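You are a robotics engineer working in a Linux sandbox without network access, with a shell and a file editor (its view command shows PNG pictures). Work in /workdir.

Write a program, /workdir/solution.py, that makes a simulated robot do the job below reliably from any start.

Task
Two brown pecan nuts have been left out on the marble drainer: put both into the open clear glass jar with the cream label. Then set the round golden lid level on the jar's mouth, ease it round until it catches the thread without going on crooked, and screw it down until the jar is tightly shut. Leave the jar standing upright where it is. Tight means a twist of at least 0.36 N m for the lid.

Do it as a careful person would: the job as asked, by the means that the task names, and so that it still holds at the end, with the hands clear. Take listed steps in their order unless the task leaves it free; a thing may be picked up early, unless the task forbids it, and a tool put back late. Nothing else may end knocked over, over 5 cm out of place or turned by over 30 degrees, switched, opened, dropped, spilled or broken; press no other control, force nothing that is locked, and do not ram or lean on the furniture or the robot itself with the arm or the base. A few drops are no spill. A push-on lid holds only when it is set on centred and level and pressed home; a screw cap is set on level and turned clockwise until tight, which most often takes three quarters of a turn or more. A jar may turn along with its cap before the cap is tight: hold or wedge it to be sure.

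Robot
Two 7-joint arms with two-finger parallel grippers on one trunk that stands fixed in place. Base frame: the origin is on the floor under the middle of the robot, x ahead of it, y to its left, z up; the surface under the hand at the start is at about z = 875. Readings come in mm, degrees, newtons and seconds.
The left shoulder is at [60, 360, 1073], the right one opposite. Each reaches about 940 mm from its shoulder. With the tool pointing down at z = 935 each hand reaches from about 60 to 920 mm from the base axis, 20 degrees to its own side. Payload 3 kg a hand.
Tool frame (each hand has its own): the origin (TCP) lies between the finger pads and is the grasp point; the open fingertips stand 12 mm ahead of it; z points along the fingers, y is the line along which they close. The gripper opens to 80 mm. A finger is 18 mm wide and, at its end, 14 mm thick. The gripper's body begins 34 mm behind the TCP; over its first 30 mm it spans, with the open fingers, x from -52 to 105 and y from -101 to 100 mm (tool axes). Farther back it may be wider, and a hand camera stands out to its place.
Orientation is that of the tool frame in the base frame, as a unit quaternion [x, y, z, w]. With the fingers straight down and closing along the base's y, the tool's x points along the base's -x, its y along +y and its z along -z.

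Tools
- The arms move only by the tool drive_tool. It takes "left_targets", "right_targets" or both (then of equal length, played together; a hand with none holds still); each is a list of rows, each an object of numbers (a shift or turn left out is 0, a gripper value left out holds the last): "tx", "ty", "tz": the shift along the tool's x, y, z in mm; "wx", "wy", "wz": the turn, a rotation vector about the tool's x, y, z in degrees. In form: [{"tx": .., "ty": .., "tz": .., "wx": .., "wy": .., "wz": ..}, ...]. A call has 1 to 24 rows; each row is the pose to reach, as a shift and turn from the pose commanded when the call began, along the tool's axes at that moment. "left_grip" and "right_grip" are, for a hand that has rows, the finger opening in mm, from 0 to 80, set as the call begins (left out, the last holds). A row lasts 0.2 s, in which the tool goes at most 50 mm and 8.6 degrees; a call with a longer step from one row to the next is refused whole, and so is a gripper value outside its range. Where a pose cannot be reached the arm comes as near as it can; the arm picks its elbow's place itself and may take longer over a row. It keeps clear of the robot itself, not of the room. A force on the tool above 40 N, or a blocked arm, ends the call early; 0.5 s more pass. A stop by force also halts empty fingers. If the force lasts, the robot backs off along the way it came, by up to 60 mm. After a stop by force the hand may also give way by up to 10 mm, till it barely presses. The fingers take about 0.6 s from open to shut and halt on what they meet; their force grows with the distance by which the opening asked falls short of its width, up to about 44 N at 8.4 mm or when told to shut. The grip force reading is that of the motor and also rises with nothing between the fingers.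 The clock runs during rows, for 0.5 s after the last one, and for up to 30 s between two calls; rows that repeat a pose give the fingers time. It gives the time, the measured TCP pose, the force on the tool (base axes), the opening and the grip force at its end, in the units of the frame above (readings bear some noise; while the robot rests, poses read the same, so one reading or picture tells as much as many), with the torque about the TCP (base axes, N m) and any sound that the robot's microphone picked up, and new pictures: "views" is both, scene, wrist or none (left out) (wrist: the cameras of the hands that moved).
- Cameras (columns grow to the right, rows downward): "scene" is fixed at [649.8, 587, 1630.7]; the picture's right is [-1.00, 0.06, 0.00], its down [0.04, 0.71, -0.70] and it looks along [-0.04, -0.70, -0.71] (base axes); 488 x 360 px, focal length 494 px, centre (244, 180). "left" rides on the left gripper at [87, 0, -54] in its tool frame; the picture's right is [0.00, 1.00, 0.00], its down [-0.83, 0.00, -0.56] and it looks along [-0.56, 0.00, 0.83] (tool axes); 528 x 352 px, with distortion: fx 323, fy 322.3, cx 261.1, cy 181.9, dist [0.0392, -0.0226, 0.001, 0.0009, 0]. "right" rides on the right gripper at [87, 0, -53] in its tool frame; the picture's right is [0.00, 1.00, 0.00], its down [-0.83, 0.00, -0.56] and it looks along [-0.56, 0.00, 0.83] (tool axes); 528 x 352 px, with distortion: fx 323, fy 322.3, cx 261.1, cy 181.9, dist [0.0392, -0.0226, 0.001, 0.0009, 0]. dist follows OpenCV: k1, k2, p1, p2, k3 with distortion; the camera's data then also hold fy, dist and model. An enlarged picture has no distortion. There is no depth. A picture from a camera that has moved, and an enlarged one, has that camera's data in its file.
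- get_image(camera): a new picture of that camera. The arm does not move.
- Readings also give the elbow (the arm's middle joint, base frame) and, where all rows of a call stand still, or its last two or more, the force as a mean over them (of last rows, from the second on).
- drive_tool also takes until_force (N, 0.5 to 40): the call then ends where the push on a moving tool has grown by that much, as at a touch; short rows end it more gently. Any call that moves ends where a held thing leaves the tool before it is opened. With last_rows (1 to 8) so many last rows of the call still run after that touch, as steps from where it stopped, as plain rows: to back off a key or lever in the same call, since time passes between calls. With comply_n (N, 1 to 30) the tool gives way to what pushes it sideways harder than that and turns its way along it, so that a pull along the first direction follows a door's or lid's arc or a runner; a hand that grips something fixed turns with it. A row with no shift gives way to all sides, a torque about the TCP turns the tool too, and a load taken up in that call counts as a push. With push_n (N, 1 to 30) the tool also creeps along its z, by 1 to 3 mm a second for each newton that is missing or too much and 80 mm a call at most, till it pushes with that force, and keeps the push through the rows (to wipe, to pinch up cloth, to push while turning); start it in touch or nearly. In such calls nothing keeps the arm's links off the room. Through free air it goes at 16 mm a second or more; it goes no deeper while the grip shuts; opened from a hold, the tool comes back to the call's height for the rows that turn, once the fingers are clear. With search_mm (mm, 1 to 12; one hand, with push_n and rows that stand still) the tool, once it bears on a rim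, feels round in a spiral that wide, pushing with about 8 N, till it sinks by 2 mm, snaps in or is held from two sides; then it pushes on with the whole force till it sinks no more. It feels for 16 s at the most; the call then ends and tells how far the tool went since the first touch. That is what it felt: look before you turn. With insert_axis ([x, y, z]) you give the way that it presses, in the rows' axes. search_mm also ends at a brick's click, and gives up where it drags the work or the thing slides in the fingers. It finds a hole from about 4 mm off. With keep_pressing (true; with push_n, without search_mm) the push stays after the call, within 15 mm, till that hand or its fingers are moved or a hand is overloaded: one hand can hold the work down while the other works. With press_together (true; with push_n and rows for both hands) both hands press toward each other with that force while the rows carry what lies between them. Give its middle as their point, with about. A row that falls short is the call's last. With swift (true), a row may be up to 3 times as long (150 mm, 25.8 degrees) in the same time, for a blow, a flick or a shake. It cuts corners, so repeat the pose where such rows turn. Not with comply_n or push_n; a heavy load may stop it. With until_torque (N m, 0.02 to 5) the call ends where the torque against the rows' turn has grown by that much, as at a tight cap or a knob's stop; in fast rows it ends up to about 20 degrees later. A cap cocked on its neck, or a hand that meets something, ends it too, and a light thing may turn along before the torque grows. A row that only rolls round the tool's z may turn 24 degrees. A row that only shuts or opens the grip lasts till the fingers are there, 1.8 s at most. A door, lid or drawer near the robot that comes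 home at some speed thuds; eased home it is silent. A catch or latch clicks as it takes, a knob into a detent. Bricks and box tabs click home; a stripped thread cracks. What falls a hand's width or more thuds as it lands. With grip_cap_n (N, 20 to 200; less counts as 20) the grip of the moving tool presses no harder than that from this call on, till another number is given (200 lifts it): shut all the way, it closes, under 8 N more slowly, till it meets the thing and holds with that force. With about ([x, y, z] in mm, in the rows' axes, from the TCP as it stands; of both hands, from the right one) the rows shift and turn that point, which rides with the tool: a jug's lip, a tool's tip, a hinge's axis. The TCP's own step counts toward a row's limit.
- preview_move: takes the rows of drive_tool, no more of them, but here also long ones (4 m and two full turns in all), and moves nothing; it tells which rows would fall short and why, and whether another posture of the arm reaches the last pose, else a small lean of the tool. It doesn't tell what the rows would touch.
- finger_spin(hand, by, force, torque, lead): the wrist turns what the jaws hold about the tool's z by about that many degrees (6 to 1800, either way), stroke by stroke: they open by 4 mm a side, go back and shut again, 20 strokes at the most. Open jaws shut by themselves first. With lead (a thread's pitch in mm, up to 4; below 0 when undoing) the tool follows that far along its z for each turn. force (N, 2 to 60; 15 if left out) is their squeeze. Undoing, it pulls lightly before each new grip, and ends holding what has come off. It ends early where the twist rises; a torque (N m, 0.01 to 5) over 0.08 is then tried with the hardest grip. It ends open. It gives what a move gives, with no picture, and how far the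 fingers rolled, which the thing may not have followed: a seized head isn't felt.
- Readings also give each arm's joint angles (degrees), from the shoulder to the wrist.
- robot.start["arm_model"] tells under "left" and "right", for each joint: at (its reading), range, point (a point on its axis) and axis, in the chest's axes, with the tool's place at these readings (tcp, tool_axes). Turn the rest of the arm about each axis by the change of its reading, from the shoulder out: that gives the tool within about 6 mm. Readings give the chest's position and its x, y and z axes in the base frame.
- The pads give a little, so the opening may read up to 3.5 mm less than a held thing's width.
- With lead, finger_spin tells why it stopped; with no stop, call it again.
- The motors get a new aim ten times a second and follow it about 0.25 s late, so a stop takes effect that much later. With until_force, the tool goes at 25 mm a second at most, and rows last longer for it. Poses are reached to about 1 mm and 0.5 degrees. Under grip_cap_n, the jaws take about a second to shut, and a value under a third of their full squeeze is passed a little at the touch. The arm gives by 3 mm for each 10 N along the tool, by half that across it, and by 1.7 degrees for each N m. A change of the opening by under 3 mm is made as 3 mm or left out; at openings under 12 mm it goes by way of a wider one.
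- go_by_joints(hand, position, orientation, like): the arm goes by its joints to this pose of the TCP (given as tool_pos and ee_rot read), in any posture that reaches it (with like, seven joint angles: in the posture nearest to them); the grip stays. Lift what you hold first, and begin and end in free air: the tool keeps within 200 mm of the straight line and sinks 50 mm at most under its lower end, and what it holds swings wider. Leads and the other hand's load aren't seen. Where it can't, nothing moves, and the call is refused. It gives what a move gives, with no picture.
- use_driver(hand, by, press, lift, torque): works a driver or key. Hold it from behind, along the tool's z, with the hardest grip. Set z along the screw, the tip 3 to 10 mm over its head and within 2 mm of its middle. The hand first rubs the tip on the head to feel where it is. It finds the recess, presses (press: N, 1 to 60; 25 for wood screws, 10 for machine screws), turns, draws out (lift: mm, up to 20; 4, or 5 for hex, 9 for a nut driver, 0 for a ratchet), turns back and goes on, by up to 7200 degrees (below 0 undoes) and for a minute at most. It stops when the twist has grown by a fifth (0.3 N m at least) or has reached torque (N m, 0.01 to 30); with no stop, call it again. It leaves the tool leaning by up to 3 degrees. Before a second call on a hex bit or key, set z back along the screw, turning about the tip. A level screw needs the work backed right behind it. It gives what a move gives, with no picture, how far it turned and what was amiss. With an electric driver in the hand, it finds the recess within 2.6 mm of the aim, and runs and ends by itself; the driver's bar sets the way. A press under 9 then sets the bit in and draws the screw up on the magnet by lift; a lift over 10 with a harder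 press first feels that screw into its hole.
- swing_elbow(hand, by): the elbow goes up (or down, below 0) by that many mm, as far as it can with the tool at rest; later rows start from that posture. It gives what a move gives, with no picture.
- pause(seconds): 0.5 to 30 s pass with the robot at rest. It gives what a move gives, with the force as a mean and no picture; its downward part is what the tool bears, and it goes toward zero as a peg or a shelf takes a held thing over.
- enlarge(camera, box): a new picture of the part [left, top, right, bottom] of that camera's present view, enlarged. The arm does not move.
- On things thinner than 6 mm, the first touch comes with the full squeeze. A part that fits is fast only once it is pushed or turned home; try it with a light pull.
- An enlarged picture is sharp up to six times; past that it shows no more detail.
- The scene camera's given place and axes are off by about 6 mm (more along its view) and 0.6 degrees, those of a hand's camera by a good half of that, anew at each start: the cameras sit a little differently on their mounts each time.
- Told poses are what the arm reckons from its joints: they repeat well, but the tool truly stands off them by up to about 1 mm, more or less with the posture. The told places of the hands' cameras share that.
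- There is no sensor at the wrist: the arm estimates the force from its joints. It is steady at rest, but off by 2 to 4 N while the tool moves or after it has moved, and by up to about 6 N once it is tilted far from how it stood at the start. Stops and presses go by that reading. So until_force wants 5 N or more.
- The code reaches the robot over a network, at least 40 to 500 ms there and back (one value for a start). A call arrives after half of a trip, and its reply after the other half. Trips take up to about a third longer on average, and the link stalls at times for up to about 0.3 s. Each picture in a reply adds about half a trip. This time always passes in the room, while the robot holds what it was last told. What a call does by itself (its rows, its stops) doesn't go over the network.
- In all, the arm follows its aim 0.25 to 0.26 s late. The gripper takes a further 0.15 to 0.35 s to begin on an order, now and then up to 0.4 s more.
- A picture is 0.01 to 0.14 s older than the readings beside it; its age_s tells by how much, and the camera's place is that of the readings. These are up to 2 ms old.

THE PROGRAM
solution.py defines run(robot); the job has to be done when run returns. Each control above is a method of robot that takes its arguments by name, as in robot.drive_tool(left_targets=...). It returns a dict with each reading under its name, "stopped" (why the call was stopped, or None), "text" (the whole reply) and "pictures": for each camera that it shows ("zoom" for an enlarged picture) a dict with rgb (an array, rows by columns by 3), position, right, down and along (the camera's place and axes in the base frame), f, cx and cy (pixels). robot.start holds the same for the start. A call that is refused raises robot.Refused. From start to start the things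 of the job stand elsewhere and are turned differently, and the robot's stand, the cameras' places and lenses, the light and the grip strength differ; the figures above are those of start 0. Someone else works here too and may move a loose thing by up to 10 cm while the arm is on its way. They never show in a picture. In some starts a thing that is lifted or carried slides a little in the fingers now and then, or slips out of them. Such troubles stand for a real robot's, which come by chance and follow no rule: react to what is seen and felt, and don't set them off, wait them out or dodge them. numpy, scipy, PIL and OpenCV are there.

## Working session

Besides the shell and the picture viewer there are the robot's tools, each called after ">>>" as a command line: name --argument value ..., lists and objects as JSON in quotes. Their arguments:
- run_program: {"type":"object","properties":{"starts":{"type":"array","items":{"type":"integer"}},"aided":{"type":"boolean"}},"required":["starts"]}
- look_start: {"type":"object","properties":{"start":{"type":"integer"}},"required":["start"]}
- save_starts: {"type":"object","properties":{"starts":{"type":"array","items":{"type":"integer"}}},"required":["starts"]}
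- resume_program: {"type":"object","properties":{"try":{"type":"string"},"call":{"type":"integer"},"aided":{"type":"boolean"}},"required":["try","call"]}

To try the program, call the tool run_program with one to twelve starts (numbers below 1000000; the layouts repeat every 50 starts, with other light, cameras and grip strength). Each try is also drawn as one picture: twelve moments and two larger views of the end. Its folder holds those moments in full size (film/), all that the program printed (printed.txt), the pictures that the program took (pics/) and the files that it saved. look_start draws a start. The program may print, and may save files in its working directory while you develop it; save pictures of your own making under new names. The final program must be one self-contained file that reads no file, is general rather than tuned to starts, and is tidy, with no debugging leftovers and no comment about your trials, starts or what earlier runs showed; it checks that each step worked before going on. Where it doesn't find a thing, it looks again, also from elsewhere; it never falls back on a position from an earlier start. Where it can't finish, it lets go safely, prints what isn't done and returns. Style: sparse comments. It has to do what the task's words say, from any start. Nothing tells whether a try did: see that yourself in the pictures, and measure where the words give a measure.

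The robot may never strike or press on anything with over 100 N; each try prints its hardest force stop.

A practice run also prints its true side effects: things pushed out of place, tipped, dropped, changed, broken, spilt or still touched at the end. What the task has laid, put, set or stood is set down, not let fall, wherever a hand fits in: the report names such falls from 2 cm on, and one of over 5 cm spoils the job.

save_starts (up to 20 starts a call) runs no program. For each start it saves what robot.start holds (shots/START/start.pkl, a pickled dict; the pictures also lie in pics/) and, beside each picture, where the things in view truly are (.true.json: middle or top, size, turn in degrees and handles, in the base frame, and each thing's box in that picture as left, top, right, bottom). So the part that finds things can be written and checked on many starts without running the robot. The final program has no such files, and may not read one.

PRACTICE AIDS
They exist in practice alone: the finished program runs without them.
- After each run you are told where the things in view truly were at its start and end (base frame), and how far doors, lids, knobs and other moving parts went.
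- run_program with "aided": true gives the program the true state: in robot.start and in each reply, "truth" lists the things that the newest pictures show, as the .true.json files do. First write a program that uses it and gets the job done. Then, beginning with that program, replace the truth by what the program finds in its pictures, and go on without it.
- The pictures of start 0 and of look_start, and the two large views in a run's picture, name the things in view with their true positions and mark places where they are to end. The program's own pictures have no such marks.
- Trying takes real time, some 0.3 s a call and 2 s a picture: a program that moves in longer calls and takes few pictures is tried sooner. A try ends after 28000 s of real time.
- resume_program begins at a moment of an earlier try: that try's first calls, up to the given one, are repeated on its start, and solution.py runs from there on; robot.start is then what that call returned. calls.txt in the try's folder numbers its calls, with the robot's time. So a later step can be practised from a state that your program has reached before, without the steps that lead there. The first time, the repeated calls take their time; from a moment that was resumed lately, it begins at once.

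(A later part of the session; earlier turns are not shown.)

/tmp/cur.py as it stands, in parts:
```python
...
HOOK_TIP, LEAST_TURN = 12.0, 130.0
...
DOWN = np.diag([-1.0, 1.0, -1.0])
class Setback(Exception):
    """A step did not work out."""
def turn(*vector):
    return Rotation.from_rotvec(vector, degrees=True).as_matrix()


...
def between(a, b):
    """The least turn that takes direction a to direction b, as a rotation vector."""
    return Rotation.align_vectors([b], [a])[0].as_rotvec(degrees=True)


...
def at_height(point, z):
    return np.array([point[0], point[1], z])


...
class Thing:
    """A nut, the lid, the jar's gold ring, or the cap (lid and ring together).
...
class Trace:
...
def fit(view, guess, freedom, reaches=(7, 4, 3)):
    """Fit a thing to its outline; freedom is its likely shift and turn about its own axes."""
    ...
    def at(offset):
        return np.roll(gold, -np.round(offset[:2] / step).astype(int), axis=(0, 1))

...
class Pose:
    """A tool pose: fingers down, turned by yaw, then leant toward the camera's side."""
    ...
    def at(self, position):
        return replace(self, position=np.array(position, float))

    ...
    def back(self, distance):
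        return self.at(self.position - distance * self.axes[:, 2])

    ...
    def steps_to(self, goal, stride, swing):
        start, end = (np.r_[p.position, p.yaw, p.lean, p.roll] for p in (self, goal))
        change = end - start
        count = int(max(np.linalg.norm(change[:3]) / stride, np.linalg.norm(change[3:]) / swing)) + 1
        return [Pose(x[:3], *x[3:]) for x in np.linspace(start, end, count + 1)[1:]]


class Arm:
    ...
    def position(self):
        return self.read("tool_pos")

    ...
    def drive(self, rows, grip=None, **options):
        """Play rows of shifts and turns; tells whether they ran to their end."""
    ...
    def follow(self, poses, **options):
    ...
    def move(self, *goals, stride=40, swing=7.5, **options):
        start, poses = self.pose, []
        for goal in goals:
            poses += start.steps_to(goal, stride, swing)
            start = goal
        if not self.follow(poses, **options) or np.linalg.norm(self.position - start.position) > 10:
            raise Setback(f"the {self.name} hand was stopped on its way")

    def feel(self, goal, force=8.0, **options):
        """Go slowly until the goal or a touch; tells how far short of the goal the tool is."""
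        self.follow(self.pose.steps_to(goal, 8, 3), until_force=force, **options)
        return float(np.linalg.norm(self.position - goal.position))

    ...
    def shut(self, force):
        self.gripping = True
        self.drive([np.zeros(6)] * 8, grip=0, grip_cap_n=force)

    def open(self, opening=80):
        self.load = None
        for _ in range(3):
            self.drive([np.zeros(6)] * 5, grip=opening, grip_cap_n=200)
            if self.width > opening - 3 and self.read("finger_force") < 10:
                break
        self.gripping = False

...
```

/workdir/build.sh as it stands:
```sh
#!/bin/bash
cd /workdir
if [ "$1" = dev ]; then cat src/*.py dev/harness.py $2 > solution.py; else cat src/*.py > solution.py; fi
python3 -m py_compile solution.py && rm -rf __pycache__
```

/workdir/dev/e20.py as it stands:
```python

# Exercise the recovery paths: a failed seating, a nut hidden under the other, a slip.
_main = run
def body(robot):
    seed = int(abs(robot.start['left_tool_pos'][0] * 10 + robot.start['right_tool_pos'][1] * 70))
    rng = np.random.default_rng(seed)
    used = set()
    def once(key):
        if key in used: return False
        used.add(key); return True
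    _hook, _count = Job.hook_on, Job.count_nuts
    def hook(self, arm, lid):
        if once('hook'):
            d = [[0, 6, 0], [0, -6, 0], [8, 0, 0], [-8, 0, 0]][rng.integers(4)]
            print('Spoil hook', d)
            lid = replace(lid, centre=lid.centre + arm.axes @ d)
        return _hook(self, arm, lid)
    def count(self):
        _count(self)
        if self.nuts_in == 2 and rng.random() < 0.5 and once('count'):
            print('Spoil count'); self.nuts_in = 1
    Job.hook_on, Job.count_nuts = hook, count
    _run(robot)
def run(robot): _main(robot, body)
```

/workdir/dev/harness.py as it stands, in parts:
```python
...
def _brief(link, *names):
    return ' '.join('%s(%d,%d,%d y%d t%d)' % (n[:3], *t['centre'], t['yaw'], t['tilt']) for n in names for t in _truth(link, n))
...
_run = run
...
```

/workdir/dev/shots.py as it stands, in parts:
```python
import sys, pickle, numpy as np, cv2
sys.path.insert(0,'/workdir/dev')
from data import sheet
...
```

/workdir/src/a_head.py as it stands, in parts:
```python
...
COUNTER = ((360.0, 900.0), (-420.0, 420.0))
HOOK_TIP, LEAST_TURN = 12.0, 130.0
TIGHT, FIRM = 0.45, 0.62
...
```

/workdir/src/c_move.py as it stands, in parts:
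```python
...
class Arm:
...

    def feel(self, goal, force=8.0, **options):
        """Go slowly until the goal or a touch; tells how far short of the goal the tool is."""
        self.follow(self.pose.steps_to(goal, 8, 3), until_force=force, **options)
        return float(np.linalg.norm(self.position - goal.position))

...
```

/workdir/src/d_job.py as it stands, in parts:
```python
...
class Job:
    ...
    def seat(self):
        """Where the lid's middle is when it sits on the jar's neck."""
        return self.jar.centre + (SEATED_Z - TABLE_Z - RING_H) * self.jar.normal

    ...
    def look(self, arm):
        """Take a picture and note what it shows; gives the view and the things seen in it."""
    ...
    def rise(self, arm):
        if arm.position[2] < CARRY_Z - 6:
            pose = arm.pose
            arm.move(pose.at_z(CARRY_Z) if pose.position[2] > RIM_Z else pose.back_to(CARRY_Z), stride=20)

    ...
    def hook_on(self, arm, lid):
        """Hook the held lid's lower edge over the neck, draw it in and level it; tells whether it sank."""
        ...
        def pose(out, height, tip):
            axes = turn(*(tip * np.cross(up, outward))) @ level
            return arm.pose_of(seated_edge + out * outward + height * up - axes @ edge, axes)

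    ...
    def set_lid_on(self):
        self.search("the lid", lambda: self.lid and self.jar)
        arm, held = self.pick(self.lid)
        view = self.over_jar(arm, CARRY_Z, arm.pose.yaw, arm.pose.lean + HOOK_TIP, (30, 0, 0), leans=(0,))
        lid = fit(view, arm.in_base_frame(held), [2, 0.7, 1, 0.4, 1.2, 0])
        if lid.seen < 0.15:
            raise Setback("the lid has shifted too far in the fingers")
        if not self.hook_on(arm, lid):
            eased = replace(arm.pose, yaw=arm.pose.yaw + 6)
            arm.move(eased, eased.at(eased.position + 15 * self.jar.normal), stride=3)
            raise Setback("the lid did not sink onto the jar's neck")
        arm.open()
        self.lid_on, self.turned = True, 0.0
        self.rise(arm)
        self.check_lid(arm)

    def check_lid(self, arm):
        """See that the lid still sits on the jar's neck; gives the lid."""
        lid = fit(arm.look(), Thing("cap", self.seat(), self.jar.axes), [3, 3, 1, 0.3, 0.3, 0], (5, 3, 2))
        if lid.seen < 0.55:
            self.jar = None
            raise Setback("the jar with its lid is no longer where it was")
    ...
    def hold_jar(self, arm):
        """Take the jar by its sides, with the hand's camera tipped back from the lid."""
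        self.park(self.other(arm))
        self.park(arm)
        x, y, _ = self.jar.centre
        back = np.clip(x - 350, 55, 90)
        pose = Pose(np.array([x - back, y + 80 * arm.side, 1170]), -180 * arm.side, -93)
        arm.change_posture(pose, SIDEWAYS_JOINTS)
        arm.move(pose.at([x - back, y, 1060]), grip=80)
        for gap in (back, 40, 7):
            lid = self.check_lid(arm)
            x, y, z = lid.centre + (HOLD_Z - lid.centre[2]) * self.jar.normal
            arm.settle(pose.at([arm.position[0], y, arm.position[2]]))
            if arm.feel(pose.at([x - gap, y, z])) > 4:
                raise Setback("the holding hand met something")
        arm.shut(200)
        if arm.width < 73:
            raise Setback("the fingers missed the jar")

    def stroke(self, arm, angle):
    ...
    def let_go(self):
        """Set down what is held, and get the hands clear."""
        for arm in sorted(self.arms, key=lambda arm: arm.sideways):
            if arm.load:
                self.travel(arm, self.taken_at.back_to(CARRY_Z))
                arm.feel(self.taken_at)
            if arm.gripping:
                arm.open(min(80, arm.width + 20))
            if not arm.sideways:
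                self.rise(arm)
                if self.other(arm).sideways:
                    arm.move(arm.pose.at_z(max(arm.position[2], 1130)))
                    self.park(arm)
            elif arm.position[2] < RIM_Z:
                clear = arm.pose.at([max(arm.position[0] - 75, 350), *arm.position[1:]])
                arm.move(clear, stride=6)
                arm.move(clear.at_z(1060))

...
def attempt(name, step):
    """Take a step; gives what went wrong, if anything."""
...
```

```bash
cd /workdir; python3 - <<'E'
import sys
sys.path.insert(0,'/workdir/dev'); from sub import *
sub(J, '''        if not self.hook_on(arm, lid):
            eased = replace(arm.pose, yaw=arm.pose.yaw + 6)
            arm.move(eased, eased.at(eased.position + 15 * self.jar.normal), stride=3)
            raise Setback("the lid did not sink onto the jar's neck")
        arm.open()
        self.lid_on, self.turned = True, 0.0
        self.rise(arm)
        self.check_lid(arm)

    def check_lid(self, arm):
        """See that the lid still sits on the jar's neck; gives the lid."""
        lid = fit(arm.look(), Thing("cap", self.seat(), self.jar.axes), [3, 3, 1, 0.3, 0.3, 0], (5, 3, 2))
        if lid.seen < 0.55:
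''', '''        if not (self.hook_on(arm, lid) and self.leave_if_level(arm)):
            eased = replace(arm.pose, yaw=arm.pose.yaw + 6)
            arm.move(eased, eased.at(eased.position + 15 * self.jar.normal), stride=3)
            raise Setback("the lid did not sit level on the jar's neck")

    def leave_if_level(self, arm):
        """Let go of the lid and look at it from above; takes it again if it lies crooked."""
        grasp = arm.pose
        arm.open()
        self.lid_on, self.turned = True, 0.0
        self.rise(arm)
        lid = self.check_lid(arm, tilt=6, least=0.35)
        if lid.seen > 0.6 and np.linalg.norm(between(self.jar.normal, lid.normal)) < MOST_TILT:
            return True
        arm.feel(grasp)
        self.grip_lid(arm)
        self.lid_on, arm.load = False, "lid"
        return False

    def grip_lid(self, arm):
        arm.shut(200)
        if not 63 < arm.width < 71:
            raise Setback("the fingers missed the lid")

    def check_lid(self, arm, tilt=0.3, least=0.55):
        """See that the lid still sits on the jar's neck; gives the lid."""
        lid = fit(arm.look(), Thing("cap", self.seat(), self.jar.axes), [3, 3, 1, tilt, tilt, 0], (6, 4, 3, 2))
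        if lid.seen < least:
''')
sub(J, '''        arm.shut(200)
        if not 63 < arm.width < 71:
            raise Setback("the fingers missed the lid")
        start, rest''', '''        self.grip_lid(arm)
        start, rest''')
sub(A, 'HOOK_TIP, LEAST_TURN = 12.0, 130.0', 'HOOK_TIP, MOST_TILT, LEAST_TURN = 12.0, 5.0, 130.0')
E
grep -n "plan_grasp\|shut" runs/023_start19/log.txt | tail -8; sed -n 68,74p runs/023_start19/calls.txt | cut -c1-150
```

```text
29:   plan_grasp right [650.7 -20.3 890. ] 150 0 80 room 39.3
31:   plan_grasp right [650.4 -18.4 890. ] 150 0 80 room 39.6
33:   shut right [650.1 -18.7 890.2] 67.1 27.1
43:   shut left [472.8 -41.1 955. ] 79.6 27.3
45:   shut right [480.5 -40.6 987.7] 67.1 26.5
48:   shut right [480.9 -40.5 987.9] 67.5 27.1
51:   shut right [480.3 -40.5 986.9] 67.5 27.4
54:   shut right [481.4 -40.6 986.4] 66.7 26.5
68 118.7 s drive_tool
69 121.4 s drive_tool
70 123.6 s drive_tool
71 125.5 s drive_tool
72 125.7 s get_image
73 127.7 s drive_tool
74 128.8 s drive_tool
```

```bash
cd /workdir; cat > dev/e21.py <<'E'

_main = run
def body(robot):
    job = Job(robot)
    L, R = job.arms
    arm = R
    arm.mount = np.array(MOUNT); arm.calibrated = L.calibrated = True; arm.load = 'lid'; arm.gripping = True
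    job.corner = np.array([747., -193, 0]); job.nuts_in = 2
    job.jar = Thing('ring', np.array([479., -41.5, 968]), turn(0.5, 2, 0))
    job.lid = Thing('lid', np.array([650., -20, 882.5]), np.eye(3))
    job.taken_at = Pose(np.array([650.1, -18.7, 890.2]), 150)
    held = Thing('lid', np.array([0, 0, 7.5]), DOWN.copy())
    _pick, _hook = Job.pick, Job.hook_on
    def pick(self, thing):
        if arm.load: self.lid = None; return arm, held
        return _pick(self, thing)
    spoils = [[-8, 0, 0], [-11, 0, 0], [-6, 0, 0], [11, 0, 0], [14, 0, 0]]
    def hook(self, arm, lid):
        d = spoils.pop(0) if spoils else [0, 0, 0]
        print('Spoil', d)
        r = _hook(self, arm, replace(lid, centre=lid.centre + arm.axes @ d))
        print('T hook', r, arm.position, _brief(job.link, 'lid', 'biscuit jar'))
        return r or (abs(d[0]) > 0 and arm.position[2] < 996.5)
    Job.pick, Job.hook_on = pick, hook
    for _ in range(7):
        if attempt('set', job.set_lid_on):
            job.let_go()
            print('T after', _brief(job.link, 'lid', 'biscuit jar'))
        elif spoils:
            print('T seated', _brief(job.link, 'lid', 'biscuit jar'))
            g = arm.pose.at(at_height(job.jar.centre, 990)); arm.feel(g); job.grip_lid(arm); arm.load = 'lid'; job.lid_on = False
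            arm.move(replace(g, yaw=g.yaw + 6), stride=3); job.let_go()
        else:
            print('T done', _brief(job.link, 'lid', 'biscuit jar')); break
def run(robot): _main(robot, body)
MOUNT = [0.0136591924533985, -0.7612337320035636, 1.7356192632397314, 0.08517617214219586, -0.02071857988157338, -0.02004695551403912]
E
./build.sh dev dev/e21.py
```

```text
(no output)
```

>>> resume_program --try "023_start19" --call 72 --aided true

```text
start 19: the program ran to its end; ended at 436 s after 149 calls; force stops 1, the hardest at 40 N; side effects: none; picture: runs/035_start19/film.png
truly, at the start (base frame, mm): pecan nut middle [513.0, -136.0, 887.0], turned 126.0 degrees; biscuit jar middle [478.0, -42.0, 930.0], turned 59.0 degrees; pecan nut middle [498.0, 103.0, 887.0], turned -16.0 degrees; sink tap middle [744.0, -512.0, 1176.0], turned to 0.0 degrees (shut 0.0, open 120.0); spare wall tap middle [789.0, 56.0, 1162.0], turned to 0.0 degrees (shut 0.0, open 120.0); dish sponge middle [798.0, 185.0, 913.0]; lid middle [650.0, -20.0, 882.0], turned -90.0 degrees; dish soap bottle middle [854.0, 71.0, 967.0], turned -80.0 degrees; sponge caddy middle [805.0, 175.0, 896.0], turned -86.0 degrees
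truly, at the end (base frame, mm): pecan nut middle [495.0, -45.0, 890.0], turned -6.0 degrees; biscuit jar middle [480.0, -42.0, 929.0], turned 64.0 degrees; pecan nut middle [465.0, -30.0, 893.0], turned 79.0 degrees; lid middle [480.0, -42.0, 982.0], turned -81.0 degrees; front right burner knob middle [320.0, 497.0, 878.0], turned to 0.0 degrees (shut 0.0, open 160.0); front right pan grate middle [465.0, 539.0, 886.0], turned -90.0 degrees; spare wall tap middle [789.0, 56.0, 1162.0], turned to 0.0 degrees (shut 0.0, open 120.0); back right burner knob middle [320.0, 582.0, 878.0], turned to 0.0 degrees (shut 0.0, open 160.0); blue sink cloth middle [805.0, -66.0, 877.0], its own corners [[766.0, 69.0, 876.0], [746.0, -190.0, 876.0], [750.0, -191.0, 878.0], [776.0, 65.0, 881.0]], 51% lying open; front right burner cap middle [465.0, 539.0, 887.0], turned -90.0 degrees; dish soap bottle middle [854.0, 71.0, 967.0], turned -80.0 degrees; dish sponge middle [798.0, 185.0, 913.0]; sponge caddy middle [805.0, 175.0, 896.0], turned -86.0 degrees
truly, parts that move: sink tap turns from 0 (shut) to 120 (open) degrees: 0 at the start, 0 to 0 on the way, 0 at the end; spare wall tap turns from 0 (shut) to 120 (open) degrees: 0 at the start, 0 to 0 on the way, 0 at the end; front right burner knob turns from 0 (shut) to 160 (open) degrees: 0 at the start, 0 to 0 on the way, 0 at the end; back right burner knob turns from 0 (shut) to 160 (open) degrees: 0 at the start, 0 to 0 on the way, 0 at the end; oven knob turns from 0 (shut) to 170 (open) degrees: 0 at the start, 0 to 0 on the way, 0 at the end; back left burner knob turns from 0 (shut) to 160 (open) degrees: 0 at the start, 0 to 0 on the way, 0 at the end
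Spoil [-8, 0, 0]
T hook True [484.6 -43.7 993.4] lid(485,-44,987 y-90 t18) bis(479,-42,930 y60 t2)
T seated lid(481,-42,983 y-88 t2) bis(479,-42,930 y60 t2)
Spoil [-11, 0, 0]
T hook False [470.1 -43.9 998.6] lid(470,-44,991 y-85 t1) bis(479,-44,930 y65 t2)
While set: the lid did not sit level on the jar's neck.
T after lid(652,-19,882 y-85 t0) bis(479,-44,930 y65 t2)
Spoil [-6, 0, 0]
T hook False [ 478.5  -47.8 1001.8] lid(478,-48,991 y-84 t2) bis(479,-43,930 y65 t2)
While set: the lid did not sit level on the jar's neck.
T after lid(651,-19,882 y-84 t0) bis(479,-43,930 y65 t2)
Spoil [11, 0, 0]
T hook False [479.8 -53.6 996.8] lid(479,-55,990 y-80 t16) bis(480,-43,930 y64 t2)
While set: the lid did not sit level on the jar's neck.
T after lid(657,-22,882 y-78 t0) bis(480,-43,930 y64 t2)
Spoil [14, 0, 0]
T hook False [469.5 -42.5 999.6] lid(468,-43,992 y-78 t2) bis(480,-43,930 y64 t2)
While set: the lid did not sit level on the jar's neck.
T after lid(655,-20,882 y-82 t0) bis(480,-43,930 y64 t2)
Spoil [0, 0, 0]
T hook True [481.1 -42.4 990.2] lid(482,-43,982 y-81 t1) bis(481,-42,929 y64 t1)
T done lid(480,-42,982 y-81 t0) bis(480,-42,929 y64 t0)
seat tries 6 cpu 8.9 wall 738
```

```bash
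cd /workdir; cut -c1-200 runs/035_start19/log.txt | grep -v "follow hook\|look r\|plan_grasp" | head -70
```

```text
   #2 fit in set_lid_on lid[ 0.1  0.7 -0.5](0.33) moved [-0.7  0.1  0.5] tilt [5.6 9.8]
Spoil [-8, 0, 0]
   #8 t=136.8 drive_tool ['stopped in row 3 (right hand): the force on the tool changed by as much as was asked; the commanded pose now l']
   hook_on True [484.6 -43.7 993.4] lean 3 lid(485,-44,987 y-90 t18) bis(479,-42,930 y60 t2)
T hook True [484.6 -43.7 993.4] lid(485,-44,987 y-90 t18) bis(479,-42,930 y60 t2)
   #11 fit in check_lid cap[-1.3  0.6  0.7](0.78) moved [0.  0.4 1. ] tilt [2.4 0.3]
T seated lid(481,-42,983 y-88 t2) bis(479,-42,930 y60 t2)
   shut right [479.  -41.3 989.9] 67.1 27.6
   feel lid [-0.3 -0.8  0.1] lid(652,-21,883 y-86 t0) bis(479,-43,930 y65 t2)
#22 t=168.7 look l [ 450.   -0. 1231.] y0 l-0 w80 q3 53: ring[-0.1  0.5](0.96) lid[3.1 1.6 0.2](0.94)
#25 t=176.9 look l [ 653.  -21. 1023.] y-0 l-0 w80 q3 33: lid[0.2 1.8 1.8](0.81)
#28 t=182.9 look l [653. -19. 935.] y0 l-0 w80 q3 32: lid[0.2 1.7 3.5](0.93)
   shut left [652.2 -18.7 890.4] 67.1 26.8
#33 t=192.6 look l [ 510.  -42. 1031.] y0 l12 w67 q3 38: ring[-2.9  1.3](0.85)
   #33 fit in set_lid_on lid[-0.8  1.6  3. ](0.31) moved [-0.2  1.6  0.9] tilt [ -0.4 -10.8]
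Spoil [-11, 0, 0]
   #37 t=199.9 drive_tool ['stopped in row 6 (left hand): the force on the tool changed by as much as was asked; the commanded pose now li']
   #38 t=201.2 drive_tool ['stopped in row 3 (left hand): the force on the tool changed by as much as was asked; the commanded pose now li']
   hook_on False [470.1 -43.9 998.6] lean -0 lid(470,-44,991 y-85 t1) bis(479,-44,930 y65 t2)
T hook False [470.1 -43.9 998.6] lid(470,-44,991 y-85 t1) bis(479,-44,930 y65 t2)
While set: the lid did not sit level on the jar's neck.
   feel lid [ 0.6 -0.9  0.5] lid(652,-19,883 y-85 t1) bis(479,-44,930 y65 t2)
T after lid(652,-19,882 y-85 t0) bis(479,-44,930 y65 t2)
#47 t=224.4 look l [ 452.    1. 1231.] y0 l-0 w80 q3 53: ring[0.  1.2](0.96) lid[3.1 1.3 0.3](0.94)
#50 t=232.7 look l [ 656.  -18. 1025.] y45 l-0 w80 q3 39: lid[-0.5  0.5  1.4](0.76)
#53 t=238.8 look l [651. -19. 935.] y45 l0 w80 q3 37: lid[-0.5  0.8  3.4](0.93)
   shut left [651.5 -18.3 890.3] 66.3 26.6
#60 t=250.7 look l [ 501.  -22. 1031.] y45 l12 w66 q3 44: ring[-3.  -1.1](0.85)
   #60 fit in set_lid_on lid[-2.7 -1.5  6. ](0.33) moved [-2.5  0.9 -0. ] tilt [ 8.  -8.3]
Spoil [-6, 0, 0]
   #64 t=257.8 drive_tool ['stopped in row 6 (left hand): the force on the tool changed by as much as was asked; the commanded pose now li']
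   #65 t=259.0 drive_tool ['stopped in row 3 (left hand): the force on the tool changed by as much as was asked; the commanded pose now li']
   hook_on False [ 478.5  -47.8 1001.8] lean 1 lid(478,-48,991 y-84 t2) bis(479,-43,930 y65 t2)
T hook False [ 478.5  -47.8 1001.8] lid(478,-48,991 y-84 t2) bis(479,-43,930 y65 t2)
While set: the lid did not sit level on the jar's neck.
   #69 t=270.5 drive_tool ['stops so far: 1, the hardest at 40 N', 'stopped in row 18 (left hand): the force on the tool passed its limit at 40 N (the readings are from after the']
   feel lid [ 0.6 -0.9  3. ] lid(652,-20,883 y-84 t0) bis(479,-43,930 y65 t2)
   #70 t=272.4 drive_tool ['stops so far: 1, the hardest at 40 N']
   #71 t=274.7 drive_tool ['stops so far: 1, the hardest at 40 N']
T after lid(651,-19,882 y-84 t0) bis(479,-43,930 y65 t2)
   #72 t=278.8 drive_tool ['stops so far: 1, the hardest at 40 N']
   #73 t=282.2 drive_tool ['stops so far: 1, the hardest at 40 N']
#74 t=282.2 look l [ 452.   -0. 1231.] y-0 l-0 w80 q3 56: ring[-0.1  0.2](0.96) lid[3.2 1.4 0.3](0.94)
   #75 t=286.4 drive_tool ['stops so far: 1, the hardest at 40 N']
   #76 t=290.8 drive_tool ['stops so far: 1, the hardest at 40 N']
#77 t=290.8 look l [ 657.  -16. 1027.] y-105 l-0 w80 q3 24: lid[2.8 0.6 1.1](0.78)
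   #78 t=292.5 drive_tool ['stops so far: 1, the hardest at 40 N']
   #79 t=296.9 drive_tool ['stops so far: 1, the hardest at 40 N']
#80 t=296.9 look l [654. -19. 935.] y-105 l-0 w80 q3 24: lid[2.7 0.1 3.4](0.93)
   #81 t=299.9 drive_tool ['stops so far: 1, the hardest at 40 N']
   #82 t=302.6 drive_tool ['stops so far: 1, the hardest at 40 N']
   shut left [654.  -18.5 890. ] 66.7 26.3
   #83 t=304.9 drive_tool ['stops so far: 1, the hardest at 40 N']
   #84 t=306.8 drive_tool ['stops so far: 1, the hardest at 40 N']
#85 t=306.8 look l [ 473.  -72. 1032.] y-105 l12 w67 q3 37: ring[3.3 3.5](0.82)
   #85 fit in set_lid_on lid[2.7 2.1 3.7](0.32) moved [-1.1  2.2  1. ] tilt [-10.6   3. ]
Spoil [11, 0, 0]
   #86 t=308.7 drive_tool ['stops so far: 1, the hardest at 40 N']
   #87 t=309.8 drive_tool ['stops so far: 1, the hardest at 40 N']
   #88 t=310.8 drive_tool ['stops so far: 1, the hardest at 40 N']
   #89 t=311.9 drive_tool ['stops so far: 1, the hardest at 40 N']
   #90 t=313.6 drive_tool ['stops so far: 1, the hardest at 40 N']
   #91 t=315.1 drive_tool ['stops so far: 1, the hardest at 40 N']
   #92 t=317.0 drive_tool ['stops so far: 1, the hardest at 40 N']
   #93 t=318.2 drive_tool ['stops so far: 1, the hardest at 40 N', 'stopped in row 3 (left hand): the force on the tool changed by as much as was asked; the commanded pose now li']
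   hook_on False [479.8 -53.6 996.8] lean 1 lid(479,-55,990 y-80 t16) bis(480,-43,930 y64 t2)
T hook False [479.8 -53.6 996.8] lid(479,-55,990 y-80 t16) bis(480,-43,930 y64 t2)
   #94 t=320.3 drive_tool ['stops so far: 1, the hardest at 40 N']
While set: the lid did not sit level on the jar's neck.
   #95 t=321.4 drive_tool ['stops so far: 1, the hardest at 40 N']
```

```bash
cd /workdir; grep -n "feel(" src/*.py; python3 - <<'E'
import sys
sys.path.insert(0,'/workdir/dev'); from sub import *
sub(C, '''    def feel(self, goal, force=8.0, **options):
        """Go slowly until the goal or a touch; tells how far short of the goal the tool is."""
        self.follow(self.pose.steps_to(goal, 8, 3), until_force=force, **options)
''', '''    def feel(self, goal, stride=8):
        """Go slowly until the goal or a touch; tells how far short of the goal the tool is."""
        self.follow(self.pose.steps_to(goal, stride, 3), until_force=8)
''')
sub(J, '''                arm.feel(self.taken_at)
''', '''                if arm.feel(self.taken_at.back(20)) < 4:
                    arm.feel(self.taken_at, stride=2)
''')
E
sed -e 's/d = \[\[0, 6, 0\].*/d = [-8, 0, 0]/' -e 's/rng.random() < 0.5/False/' dev/e20.py > dev/e22.py; ./build.sh dev dev/e22.py
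```

```text
src/c_move.py:138:    def feel(self, goal, force=8.0, **options):
src/d_job.py:236:        if arm.feel(grasp.back(45)) > 4:
src/d_job.py:244:        if arm.feel(grasp) > 5:
src/d_job.py:289:            if arm.feel(release) > 5:
src/d_job.py:339:        arm.feel(grasp)
src/d_job.py:371:            if arm.feel(pose.at([x - gap, y, z])) > 4:
src/d_job.py:403:        if arm.feel(grasp) > 4:
src/d_job.py:426:                arm.feel(self.taken_at)
```

>>> run_program --starts '[100,108,109,110,112,114]' --aided true

```text
start 100: the program ran to its end; ended at 328 s after 173 calls; force stops 0; side effects: none; picture: runs/036_start100/film.png
truly, at the start (base frame, mm): pecan nut middle [615.0, -36.0, 887.0], turned 151.0 degrees; biscuit jar middle [565.0, 59.0, 929.0], turned 92.0 degrees; pecan nut middle [752.0, 144.0, 887.0], turned -4.0 degrees; spare wall tap middle [839.0, 56.0, 1162.0], turned to 0.0 degrees (shut 0.0, open 120.0); front right pan grate middle [515.0, 539.0, 886.0], turned -90.0 degrees; front right burner cap middle [515.0, 539.0, 887.0], turned -90.0 degrees; dish sponge middle [848.0, 185.0, 913.0]; lid middle [700.0, -20.0, 882.0], turned -90.0 degrees
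truly, at the end (base frame, mm): pecan nut middle [571.0, 47.0, 890.0], turned 156.0 degrees; biscuit jar middle [567.0, 59.0, 929.0], turned 89.0 degrees; pecan nut middle [550.0, 70.0, 891.0], turned 37.0 degrees; lid middle [567.0, 59.0, 979.0], turned 8.0 degrees; front right burner knob middle [370.0, 497.0, 878.0], turned to 0.0 degrees (shut 0.0, open 160.0); back right burner knob middle [370.0, 582.0, 878.0], turned to 0.0 degrees (shut 0.0, open 160.0); spare wall tap middle [839.0, 56.0, 1162.0], turned to 0.0 degrees (shut 0.0, open 120.0); front right pan grate middle [515.0, 539.0, 886.0], turned -90.0 degrees; front right burner cap middle [515.0, 539.0, 887.0], turned -90.0 degrees; oven knob middle [370.0, 665.0, 878.0], turned to 0.0 degrees (shut 0.0, open 170.0); dish sponge middle [848.0, 185.0, 913.0]; sponge caddy middle [855.0, 175.0, 896.0], turned -86.0 degrees; blue sink cloth middle [855.0, -67.0, 877.0], its own corners [[816.0, 68.0, 876.0], [796.0, -190.0, 876.0], [800.0, -191.0, 878.0], [826.0, 65.0, 881.0]], 51% lying open; dish soap bottle middle [904.0, 71.0, 967.0], turned -80.0 degrees
truly, parts that move: spare wall tap turns from 0 (shut) to 120 (open) degrees: 0 at the start, 0 to 0 on the way, 0 at the end; front right burner knob turns from 0 (shut) to 160 (open) degrees: 0 at the start, 0 to 0 on the way, 0 at the end; back right burner knob turns from 0 (shut) to 160 (open) degrees: 0 at the start, 0 to 0 on the way, 0 at the end; oven knob turns from 0 (shut) to 170 (open) degrees: 0 at the start, 0 to 0 on the way, 0 at the end; oven lamp switch turns from 0 (shut) to 30 (open) degrees: -0 at the start, -0 to -0 on the way, -0 at the end
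Spoil hook [-8, 0, 0]
While setting the lid on: the lid did not sit level on the jar's neck.
Both nuts are in the jar and its lid is tight.
   stroke twist 0.81 turned 268 [567.2  59.3 985.3] lid(568,59,979 y6 t0) bis(568,59,929 y87 t0)
seat tries 2 cpu 9.8 wall 840

start 108: the program ran to its end; ended at 396 s after 182 calls; force stops 0; side effects: none; picture: runs/036_start108/film.png
truly, at the start (base frame, mm): pecan nut middle [656.0, -256.0, 887.0], turned 1.0 degrees; biscuit jar middle [518.0, -107.0, 929.0], turned 162.0 degrees; pecan nut middle [720.0, 139.0, 887.0], turned -90.0 degrees; spare wall tap middle [789.0, 56.0, 1162.0], turned to 0.0 degrees (shut 0.0, open 120.0); dish sponge middle [798.0, 185.0, 913.0]; dish soap bottle middle [854.0, 71.0, 967.0], turned -80.0 degrees; sponge caddy middle [805.0, 175.0, 896.0], turned -86.0 degrees; lid middle [650.0, -20.0, 882.0], turned -90.0 degrees; blue sink cloth middle [805.0, -66.0, 877.0], its own corners [[766.0, 69.0, 876.0], [746.0, -190.0, 876.0], [750.0, -191.0, 878.0], [776.0, 65.0, 881.0]], 51% lying open
truly, at the end (base frame, mm): pecan nut middle [517.0, -98.0, 890.0], turned 10.0 degrees; biscuit jar middle [519.0, -108.0, 929.0], turned 162.0 degrees; pecan nut middle [538.0, -120.0, 890.0], turned -125.0 degrees; lid middle [519.0, -108.0, 979.0], turned 5.0 degrees; spare wall tap middle [789.0, 56.0, 1162.0], turned to 0.0 degrees (shut 0.0, open 120.0); blue sink cloth middle [805.0, -66.0, 877.0], its own corners [[766.0, 69.0, 876.0], [746.0, -190.0, 876.0], [750.0, -191.0, 878.0], [776.0, 65.0, 881.0]], 51% lying open
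truly, parts that move: spare wall tap turns from 0 (shut) to 120 (open) degrees: 0 at the start, 0 to 0 on the way, 0 at the end; front right burner knob turns from 0 (shut) to 160 (open) degrees: 0 at the start, 0 to 0 on the way, 0 at the end; back right burner knob turns from 0 (shut) to 160 (open) degrees: 0 at the start, 0 to 0 on the way, 0 at the end; oven knob turns from 0 (shut) to 170 (open) degrees: 0 at the start, 0 to 0 on the way, 0 at the end; back left burner knob turns from 0 (shut) to 160 (open) degrees: 0 at the start, 0 to 0 on the way, 0 at the end; oven lamp switch turns from 0 (shut) to 30 (open) degrees: -0 at the start, -0 to -0 on the way, -0 at the end
Spoil hook [-8, 0, 0]
While setting the lid on: the lid did not sit level on the jar's neck.
Both nuts are in the jar and its lid is tight.
   stroke twist 0.64 turned 267 [ 519.3 -106.8  985. ] lid(519,-108,979 y4 t0) bis(519,-108,929 y161 t0)
seat tries 2 cpu 10.8 wall 995

start 109: the program ran to its end; ended at 361 s after 175 calls; force stops 0; side effects: none; picture: runs/036_start109/film.png
truly, at the start (base frame, mm): pecan nut middle [613.0, -184.0, 887.0], turned -61.0 degrees; biscuit jar middle [584.0, -82.0, 929.0], turned -91.0 degrees; pecan nut middle [750.0, 128.0, 887.0], turned -31.0 degrees; spare wall tap middle [839.0, 56.0, 1162.0], turned to 0.0 degrees (shut 0.0, open 120.0); dish sponge middle [848.0, 185.0, 913.0]
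truly, at the end (base frame, mm): pecan nut middle [593.0, -70.0, 890.0], turned -81.0 degrees; biscuit jar middle [585.0, -82.0, 929.0], turned -89.0 degrees; pecan nut middle [585.0, -101.0, 890.0], turned -26.0 degrees; lid middle [585.0, -82.0, 979.0], turned 4.0 degrees; spare wall tap middle [839.0, 56.0, 1162.0], turned to 0.0 degrees (shut 0.0, open 120.0); blue sink cloth middle [855.0, -66.0, 877.0], its own corners [[816.0, 69.0, 876.0], [796.0, -190.0, 876.0], [800.0, -191.0, 878.0], [826.0, 65.0, 881.0]], 51% lying open; dish soap bottle middle [904.0, 71.0, 967.0], turned -80.0 degrees
truly, parts that move: spare wall tap turns from 0 (shut) to 120 (open) degrees: 0 at the start, 0 to 0 on the way, 0 at the end; front right burner knob turns from 0 (shut) to 160 (open) degrees: 0 at the start, 0 to 0 on the way, 0 at the end; back right burner knob turns from 0 (shut) to 160 (open) degrees: 0 at the start, 0 to 0 on the way, 0 at the end; oven lamp switch turns from 0 (shut) to 30 (open) degrees: -0 at the start, -0 to -0 on the way, -0 at the end
Spoil hook [-8, 0, 0]
While setting the lid on: the lid did not sit level on the jar's neck.
Both nuts are in the jar and its lid is tight.
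   stroke twist 0.71 turned 268 [585.5 -81.5 985.6] lid(585,-82,979 y3 t0) bis(585,-82,929 y-90 t0)
seat tries 2 cpu 10.1 wall 946

start 110: the program ran to its end; ended at 323 s after 175 calls; force stops 0; side effects: none; picture: runs/036_start110/film.png
truly, at the start (base frame, mm): pecan nut middle [635.0, -11.0, 887.0], turned 75.0 degrees; biscuit jar middle [531.0, 30.0, 929.0], turned -90.0 degrees; pecan nut middle [556.0, 109.0, 887.0], turned 110.0 degrees; spare wall tap middle [839.0, 106.0, 1162.0], turned to 0.0 degrees (shut 0.0, open 120.0)
truly, at the end (base frame, mm): pecan nut middle [549.0, 26.0, 890.0], turned 109.0 degrees; biscuit jar middle [532.0, 30.0, 929.0], turned -93.0 degrees; pecan nut middle [521.0, 34.0, 890.0], turned 86.0 degrees; lid middle [532.0, 30.0, 979.0], turned 4.0 degrees; spare wall tap middle [839.0, 106.0, 1162.0], turned to 0.0 degrees (shut 0.0, open 120.0); blue sink cloth middle [855.0, -17.0, 877.0], its own corners [[816.0, 118.0, 876.0], [796.0, -140.0, 876.0], [800.0, -141.0, 878.0], [826.0, 115.0, 881.0]], 51% lying open
truly, parts that move: spare wall tap turns from 0 (shut) to 120 (open) degrees: 0 at the start, 0 to 0 on the way, 0 at the end
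Spoil hook [-8, 0, 0]
While setting the lid on: the lid did not sit level on the jar's neck.
Both nuts are in the jar and its lid is tight.
   stroke twist 0.65 turned 264 [532.5  30.4 985.6] lid(533,30,979 y2 t0) bis(532,30,929 y-94 t0)
seat tries 2 cpu 13.6 wall 885

start 112: the program ran to its end; ended at 301 s after 158 calls; force stops 0; side effects: none; picture: runs/036_start112/film.png
truly, at the start (base frame, mm): pecan nut middle [734.0, -150.0, 887.0], turned -158.0 degrees; biscuit jar middle [530.0, -94.0, 930.0], turned 134.0 degrees; pecan nut middle [620.0, 56.0, 887.0], turned 86.0 degrees; spare wall tap middle [839.0, 106.0, 1162.0], turned to 0.0 degrees (shut 0.0, open 120.0); lid middle [700.0, 30.0, 882.0], turned -90.0 degrees; dish sponge middle [848.0, 235.0, 913.0]; dish soap bottle middle [904.0, 121.0, 967.0], turned -80.0 degrees; sponge caddy middle [855.0, 225.0, 896.0], turned -86.0 degrees
truly, at the end (base frame, mm): pecan nut middle [515.0, -100.0, 899.0], turned -147.0 degrees; biscuit jar middle [535.0, -96.0, 929.0], turned 131.0 degrees; pecan nut middle [549.0, -100.0, 890.0], turned 113.0 degrees; lid middle [535.0, -96.0, 979.0], turned -8.0 degrees; blue sink cloth middle [855.0, -16.0, 877.0], its own corners [[816.0, 119.0, 876.0], [796.0, -140.0, 876.0], [800.0, -141.0, 878.0], [826.0, 115.0, 881.0]], 51% lying open; spare wall tap middle [839.0, 106.0, 1162.0], turned to 0.0 degrees (shut 0.0, open 120.0)
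truly, parts that move: spare wall tap turns from 0 (shut) to 120 (open) degrees: 0 at the start, 0 to 0 on the way, 0 at the end
Spoil hook [-8, 0, 0]
While setting the lid on: the lid did not sit level on the jar's neck.
Both nuts are in the jar and its lid is tight.
   stroke twist 0.68 turned 266 [536.5 -95.3 985.1] lid(535,-95,979 y-9 t0) bis(535,-95,929 y130 t0)
seat tries 2 cpu 10.2 wall 751

start 114: the program ran to its end; ended at 399 s after 204 calls; force stops 0; side effects: none; picture: runs/036_start114/film.png
truly, at the start (base frame, mm): pecan nut middle [697.0, -77.0, 887.0], turned 45.0 degrees; biscuit jar middle [566.0, 128.0, 929.0], turned 165.0 degrees; pecan nut middle [640.0, 269.0, 887.0], turned -120.0 degrees; spare wall tap middle [789.0, 106.0, 1162.0], turned to 0.0 degrees (shut 0.0, open 120.0); lid middle [650.0, 30.0, 882.0], turned -90.0 degrees; dish sponge middle [798.0, 235.0, 913.0]; blue sink cloth middle [805.0, -16.0, 877.0], its own corners [[766.0, 119.0, 876.0], [746.0, -140.0, 876.0], [750.0, -141.0, 878.0], [776.0, 115.0, 881.0]], 51% lying open
truly, at the end (base frame, mm): pecan nut middle [569.0, 126.0, 911.0], turned 48.0 degrees; biscuit jar middle [567.0, 128.0, 929.0], turned 164.0 degrees; pecan nut middle [571.0, 127.0, 890.0], turned -116.0 degrees; lid middle [567.0, 128.0, 979.0], turned -3.0 degrees; spare wall tap middle [789.0, 106.0, 1162.0], turned to 0.0 degrees (shut 0.0, open 120.0); front right burner knob middle [320.0, 547.0, 878.0], turned to 0.0 degrees (shut 0.0, open 160.0); dish sponge middle [798.0, 235.0, 913.0]; front right pan grate middle [465.0, 589.0, 886.0], turned -90.0 degrees; front right burner cap middle [465.0, 589.0, 887.0], turned -90.0 degrees; back right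 burner knob middle [320.0, 632.0, 878.0], turned to 0.0 degrees (shut 0.0, open 160.0); sponge caddy middle [805.0, 225.0, 896.0], turned -86.0 degrees; dish soap bottle middle [854.0, 121.0, 967.0], turned -80.0 degrees; blue sink cloth middle [805.0, -16.0, 877.0], its own corners [[766.0, 119.0, 876.0], [746.0, -140.0, 876.0], [750.0, -141.0, 878.0], [776.0, 115.0, 881.0]], 51% lying open; oven knob middle [320.0, 715.0, 878.0], turned to 0.0 degrees (shut 0.0, open 170.0)
truly, parts that move: spare wall tap turns from 0 (shut) to 120 (open) degrees: 0 at the start, 0 to 0 on the way, 0 at the end; oven lamp switch turns from 0 (shut) to 30 (open) degrees: -0 at the start, -0 to -0 on the way, -0 at the end; glass stove lid turns from 0 (shut) to 93 (open) degrees: -0 at the start, -0 to -0 on the way, -0 at the end; oven knob turns from 0 (shut) to 170 (open) degrees: 0 at the start, 0 to 0 on the way, 0 at the end; front right burner knob turns from 0 (shut) to 160 (open) degrees: 0 at the start, 0 to 0 on the way, 0 at the end; back right burner knob turns from 0 (shut) to 160 (open) degrees: 0 at the start, 0 to 0 on the way, 0 at the end
Spoil hook [-8, 0, 0]
While setting the lid on: the lid did not sit level on the jar's neck.
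While screwing the lid tight: go_by_joints was refused: it found no way there; nothing moved.
Both nuts are in the jar and its lid is tight.
   stroke twist 0.80 turned 275 [568.  128.2 985. ] lid(567,128,979 y-6 t0) bis(567,128,929 y161 t0)
seat tries 2 cpu 14.8 wall 1069
```

```bash
cd /workdir; for r in runs/036_*; do echo $r; grep -E "hook_on|count_nuts" -A1 $r/log.txt | grep -E "hook_on|check_lid|count_n" | cut -c1-150; done; echo; grep -n -B12 -A16 "refused" runs/036_start114/log.txt | cut -c1-200; grep -l "refused" runs/0[23]*/log.txt
```

```text
runs/036_start100
   count_nuts 1 1.08
   count_nuts 2 2.12
   hook_on True [558.2  57.7 992.8] lean 0 lid(559,58,986 y-82 t17) bis(565,58,929 y94 t0)
   #84 fit in check_lid cap[ 7.6 -0.1 -1.9](0.74) moved [ 2.6 -1.3  1.7] tilt [ 3.4 -7.8]
   hook_on True [566.3  59.6 988.9] lean 0 lid(566,60,982 y-80 t0) bis(566,60,929 y94 t0)
   #118 fit in check_lid cap[-0.5  0.7  0.2](0.94) moved [ 0.1  2.2 -0. ] tilt [-0.1  0. ]
runs/036_start108
   count_nuts 1 1.06
   count_nuts 2 2.06
   hook_on False [ 511.2 -105.2  997.5] lean 2 lid(512,-107,990 y-90 t3) bis(518,-107,929 y163 t0)
   hook_on True [ 521.  -106.5  989.1] lean -0 lid(519,-107,982 y-88 t0) bis(519,-107,929 y163 t0)
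   #112 fit in check_lid cap[ 1.8  0.  -0.1](0.94) moved [ 1.8 -0.  -0.1] tilt [0.2 0.2]
runs/036_start109
   count_nuts 1 1.04
   count_nuts 2 2.1
   hook_on False [578.4 -78.3 998. ] lean -0 lid(579,-79,990 y-90 t2) bis(584,-82,929 y-91 t0)
   hook_on True [586.7 -83.  989.8] lean 0 lid(585,-83,982 y-91 t1) bis(585,-83,929 y-91 t1)
   #111 fit in check_lid cap[ 1.2 -1.  -0.3](0.92) moved [ 0.8 -0.3 -0. ] tilt [0.2 0.1]
runs/036_start110
   count_nuts 1 1.08
   count_nuts 2 2.13
   hook_on False [536.4  28.2 997.4] lean 3 lid(537,28,990 y-91 t9) bis(531,30,929 y-90 t1)
   hook_on True [532.1  30.1 990.4] lean -1 lid(534,30,983 y-91 t1) bis(533,30,930 y-90 t1)
   #105 fit in check_lid cap[-1.3  0.3 -0.3](0.94) moved [0.1 0.9 0.1] tilt [ 0.  -0.1]
runs/036_start112
   count_nuts 1 1.03
   count_nuts 2 1.8
   hook_on False [526.4 -94.5 998.1] lean 1 lid(527,-95,991 y-90 t1) bis(530,-94,930 y134 t1)
   hook_on True [533.6 -94.3 989. ] lean -0 lid(534,-94,982 y-99 t0) bis(533,-94,929 y135 t0)
   #102 fit in check_lid cap[ 0.2 -1.5 -0.3](0.94) moved [ 1.2 -0.5 -0.2] tilt [-0.1  0.2]
runs/036_start114
   count_nuts 1 1.04
   count_nuts 1 1.26
   hook_on False [569.3 127.1 997.9] lean 1 lid(571,127,990 y-92 t2) bis(566,128,929 y164 t0)
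   hook_on True [567.  128.1 989.9] lean -0 lid(568,128,982 y-92 t0) bis(568,128,929 y164 t0)
   #146 fit in check_lid cap[-0.3  0.9  0. ](0.93) moved [ 2.2  0.5 -0.1] tilt [-0.1  0.3]

62-   plan_grasp left [649.8  30.3 890. ] -15 0 80 room 13.1
63-#130 t=258.9 look l [650.  31. 936.] y-15 l0 w80 q3 17: lid[0.1 0.4 0.5](0.94)
64-   shut left [650.   30.7 890.3] 66.0 40.3
65-#138 t=270.9 look l [ 595.  122. 1031.] y-15 l12 w66 q3 17: ring[-0.7  0.6](0.85)
66-   #138 fit in set_lid_on lid[0.1 0.6 0.9](0.35) moved [0.8 0.6 0.6] tilt [ -2.9 -11.2]
67-   follow hook True [-0.5  0.3  0.5] [0.1 0.  0.8] lid(557,131,992 y-93 t13) bis(566,128,929 y164 t0)
68-   follow hook True [ 0.5 -0.2 -0. ] [ 0.9  0.3 -0.3] lid(565,128,992 y-92 t13) bis(566,128,929 y164 t0)
69-   follow hook True [ 0.2  0.8 -0.3] [0.5 0.5 0.9] lid(568,128,986 y-92 t0) bis(566,128,929 y164 t0)
70-   #143 t=278.9 drive_tool ['stopped in row 4 (left hand): the force on the tool changed by as much as was asked; the commanded pose now li']
71-   follow hook False [-1.   0.6 -9.5] [-0.2  2.1 -0.1] lid(568,128,982 y-92 t0) bis(568,128,929 y164 t0)
72-   hook_on True [567.  128.1 989.9] lean -0 lid(568,128,982 y-92 t0) bis(568,128,929 y164 t0)
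73-   #146 fit in check_lid cap[-0.3  0.9  0. ](0.93) moved [ 2.2  0.5 -0.1] tilt [-0.1  0.3]
74:While screwing the lid tight: go_by_joints was refused: it found no way there; nothing moved.
75-   change_posture right [ 477.   50. 1170.] [  45.   -6.   14.  134. -112.   67.  -46.]
76-   #150 fit in check_lid cap[-2.   0.4 -0.9](0.79) moved [-1.7 -0.6 -1.1] tilt [0.2 0.3]
77-   #152 fit in check_lid cap[-2.2  0.3 -0.2](0.90) moved [-0.2 -0.1 -0.4] tilt [0.5 0.3]
78-   #154 fit in check_lid cap[-1.3 -0.  -0.6](0.93) moved [ 0.9 -0.3 -0.8] tilt [0.2 0.1]
79-   shut right [559.4 128.6 955.2] 77.0 39.4
80-   #160 fit in check_lid cap[-0.7  1.2  0.2](0.94) moved [ 0.6  1.2 -0. ] tilt [ 0.2 -0.1]
81-   shut left [567.  128.7 988.1] 66.3 40.1
82-   drive y-208 F [ 0.4 -2.   6.2] Tz 0.10 other 0.03 lid(567,129,981 y-157 t0) bis(567,129,929 y165 t0)
83-   stroke twist 0.00 turned 64 [567.2 128.4 987.3] lid(567,129,981 y-157 t0) bis(567,129,929 y165 t0)
84-   shut left [567.6 128.8 987.6] 67.3 39.7
85-   drive y-209 F [ 1.9 -4.5  6.5] Tz 0.08 other 0.03 lid(567,129,981 y139 t0) bis(567,129,929 y165 t0)
86-   stroke twist 0.00 turned 129 [568.  128.1 986.6] lid(567,129,981 y139 t0) bis(567,129,929 y165 t0)
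87-   shut left [567.2 128.4 986.7] 66.3 39.7
88-   drive y-209 F [-0.2 -2.1  5.6] Tz 0.06 other 0.10 lid(568,128,980 y74 t0) bis(568,128,929 y165 t0)
89-   stroke twist 0.00 turned 194 [567.9 128.  985.9] lid(568,128,980 y74 t0) bis(568,128,929 y165 t0)
90-   shut left [567.6 128.9 986.5] 67.3 39.8
runs/036_start114/log.txt
```

```bash
cd /workdir; cat > dev/e23.py <<'E'

# Mimic a slip: open the jaws during a lift without telling the program.
_main = run
def body(robot):
    seed = int(abs(robot.start['left_tool_pos'][0] * 10 + robot.start['right_tool_pos'][1] * 70))
    rng = np.random.default_rng(seed)
    used = set()
    _rise = Job.rise
    def rise(self, arm):
        if arm.load and arm.load not in used and arm.position[2] < 920:
            used.add(arm.load)
            h = rng.uniform(15, 130)
            arm.move(arm.pose.back(h), stride=20)
            load, arm.load = arm.load, None
            arm.drive([np.zeros(6)] * 6, grip=min(80, arm.width + 10))
            arm.drive([np.zeros(6)] * 6, grip=0)
            arm.load = load
            print('Spoil dropped', load, round(h), _brief(self.link, 'lid', 'pecan nut'))
        return _rise(self, arm)
    Job.rise = rise
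    _run(robot)
def run(robot): _main(robot, body)
E
./build.sh dev dev/e23.py
```

```text
(no output)
```

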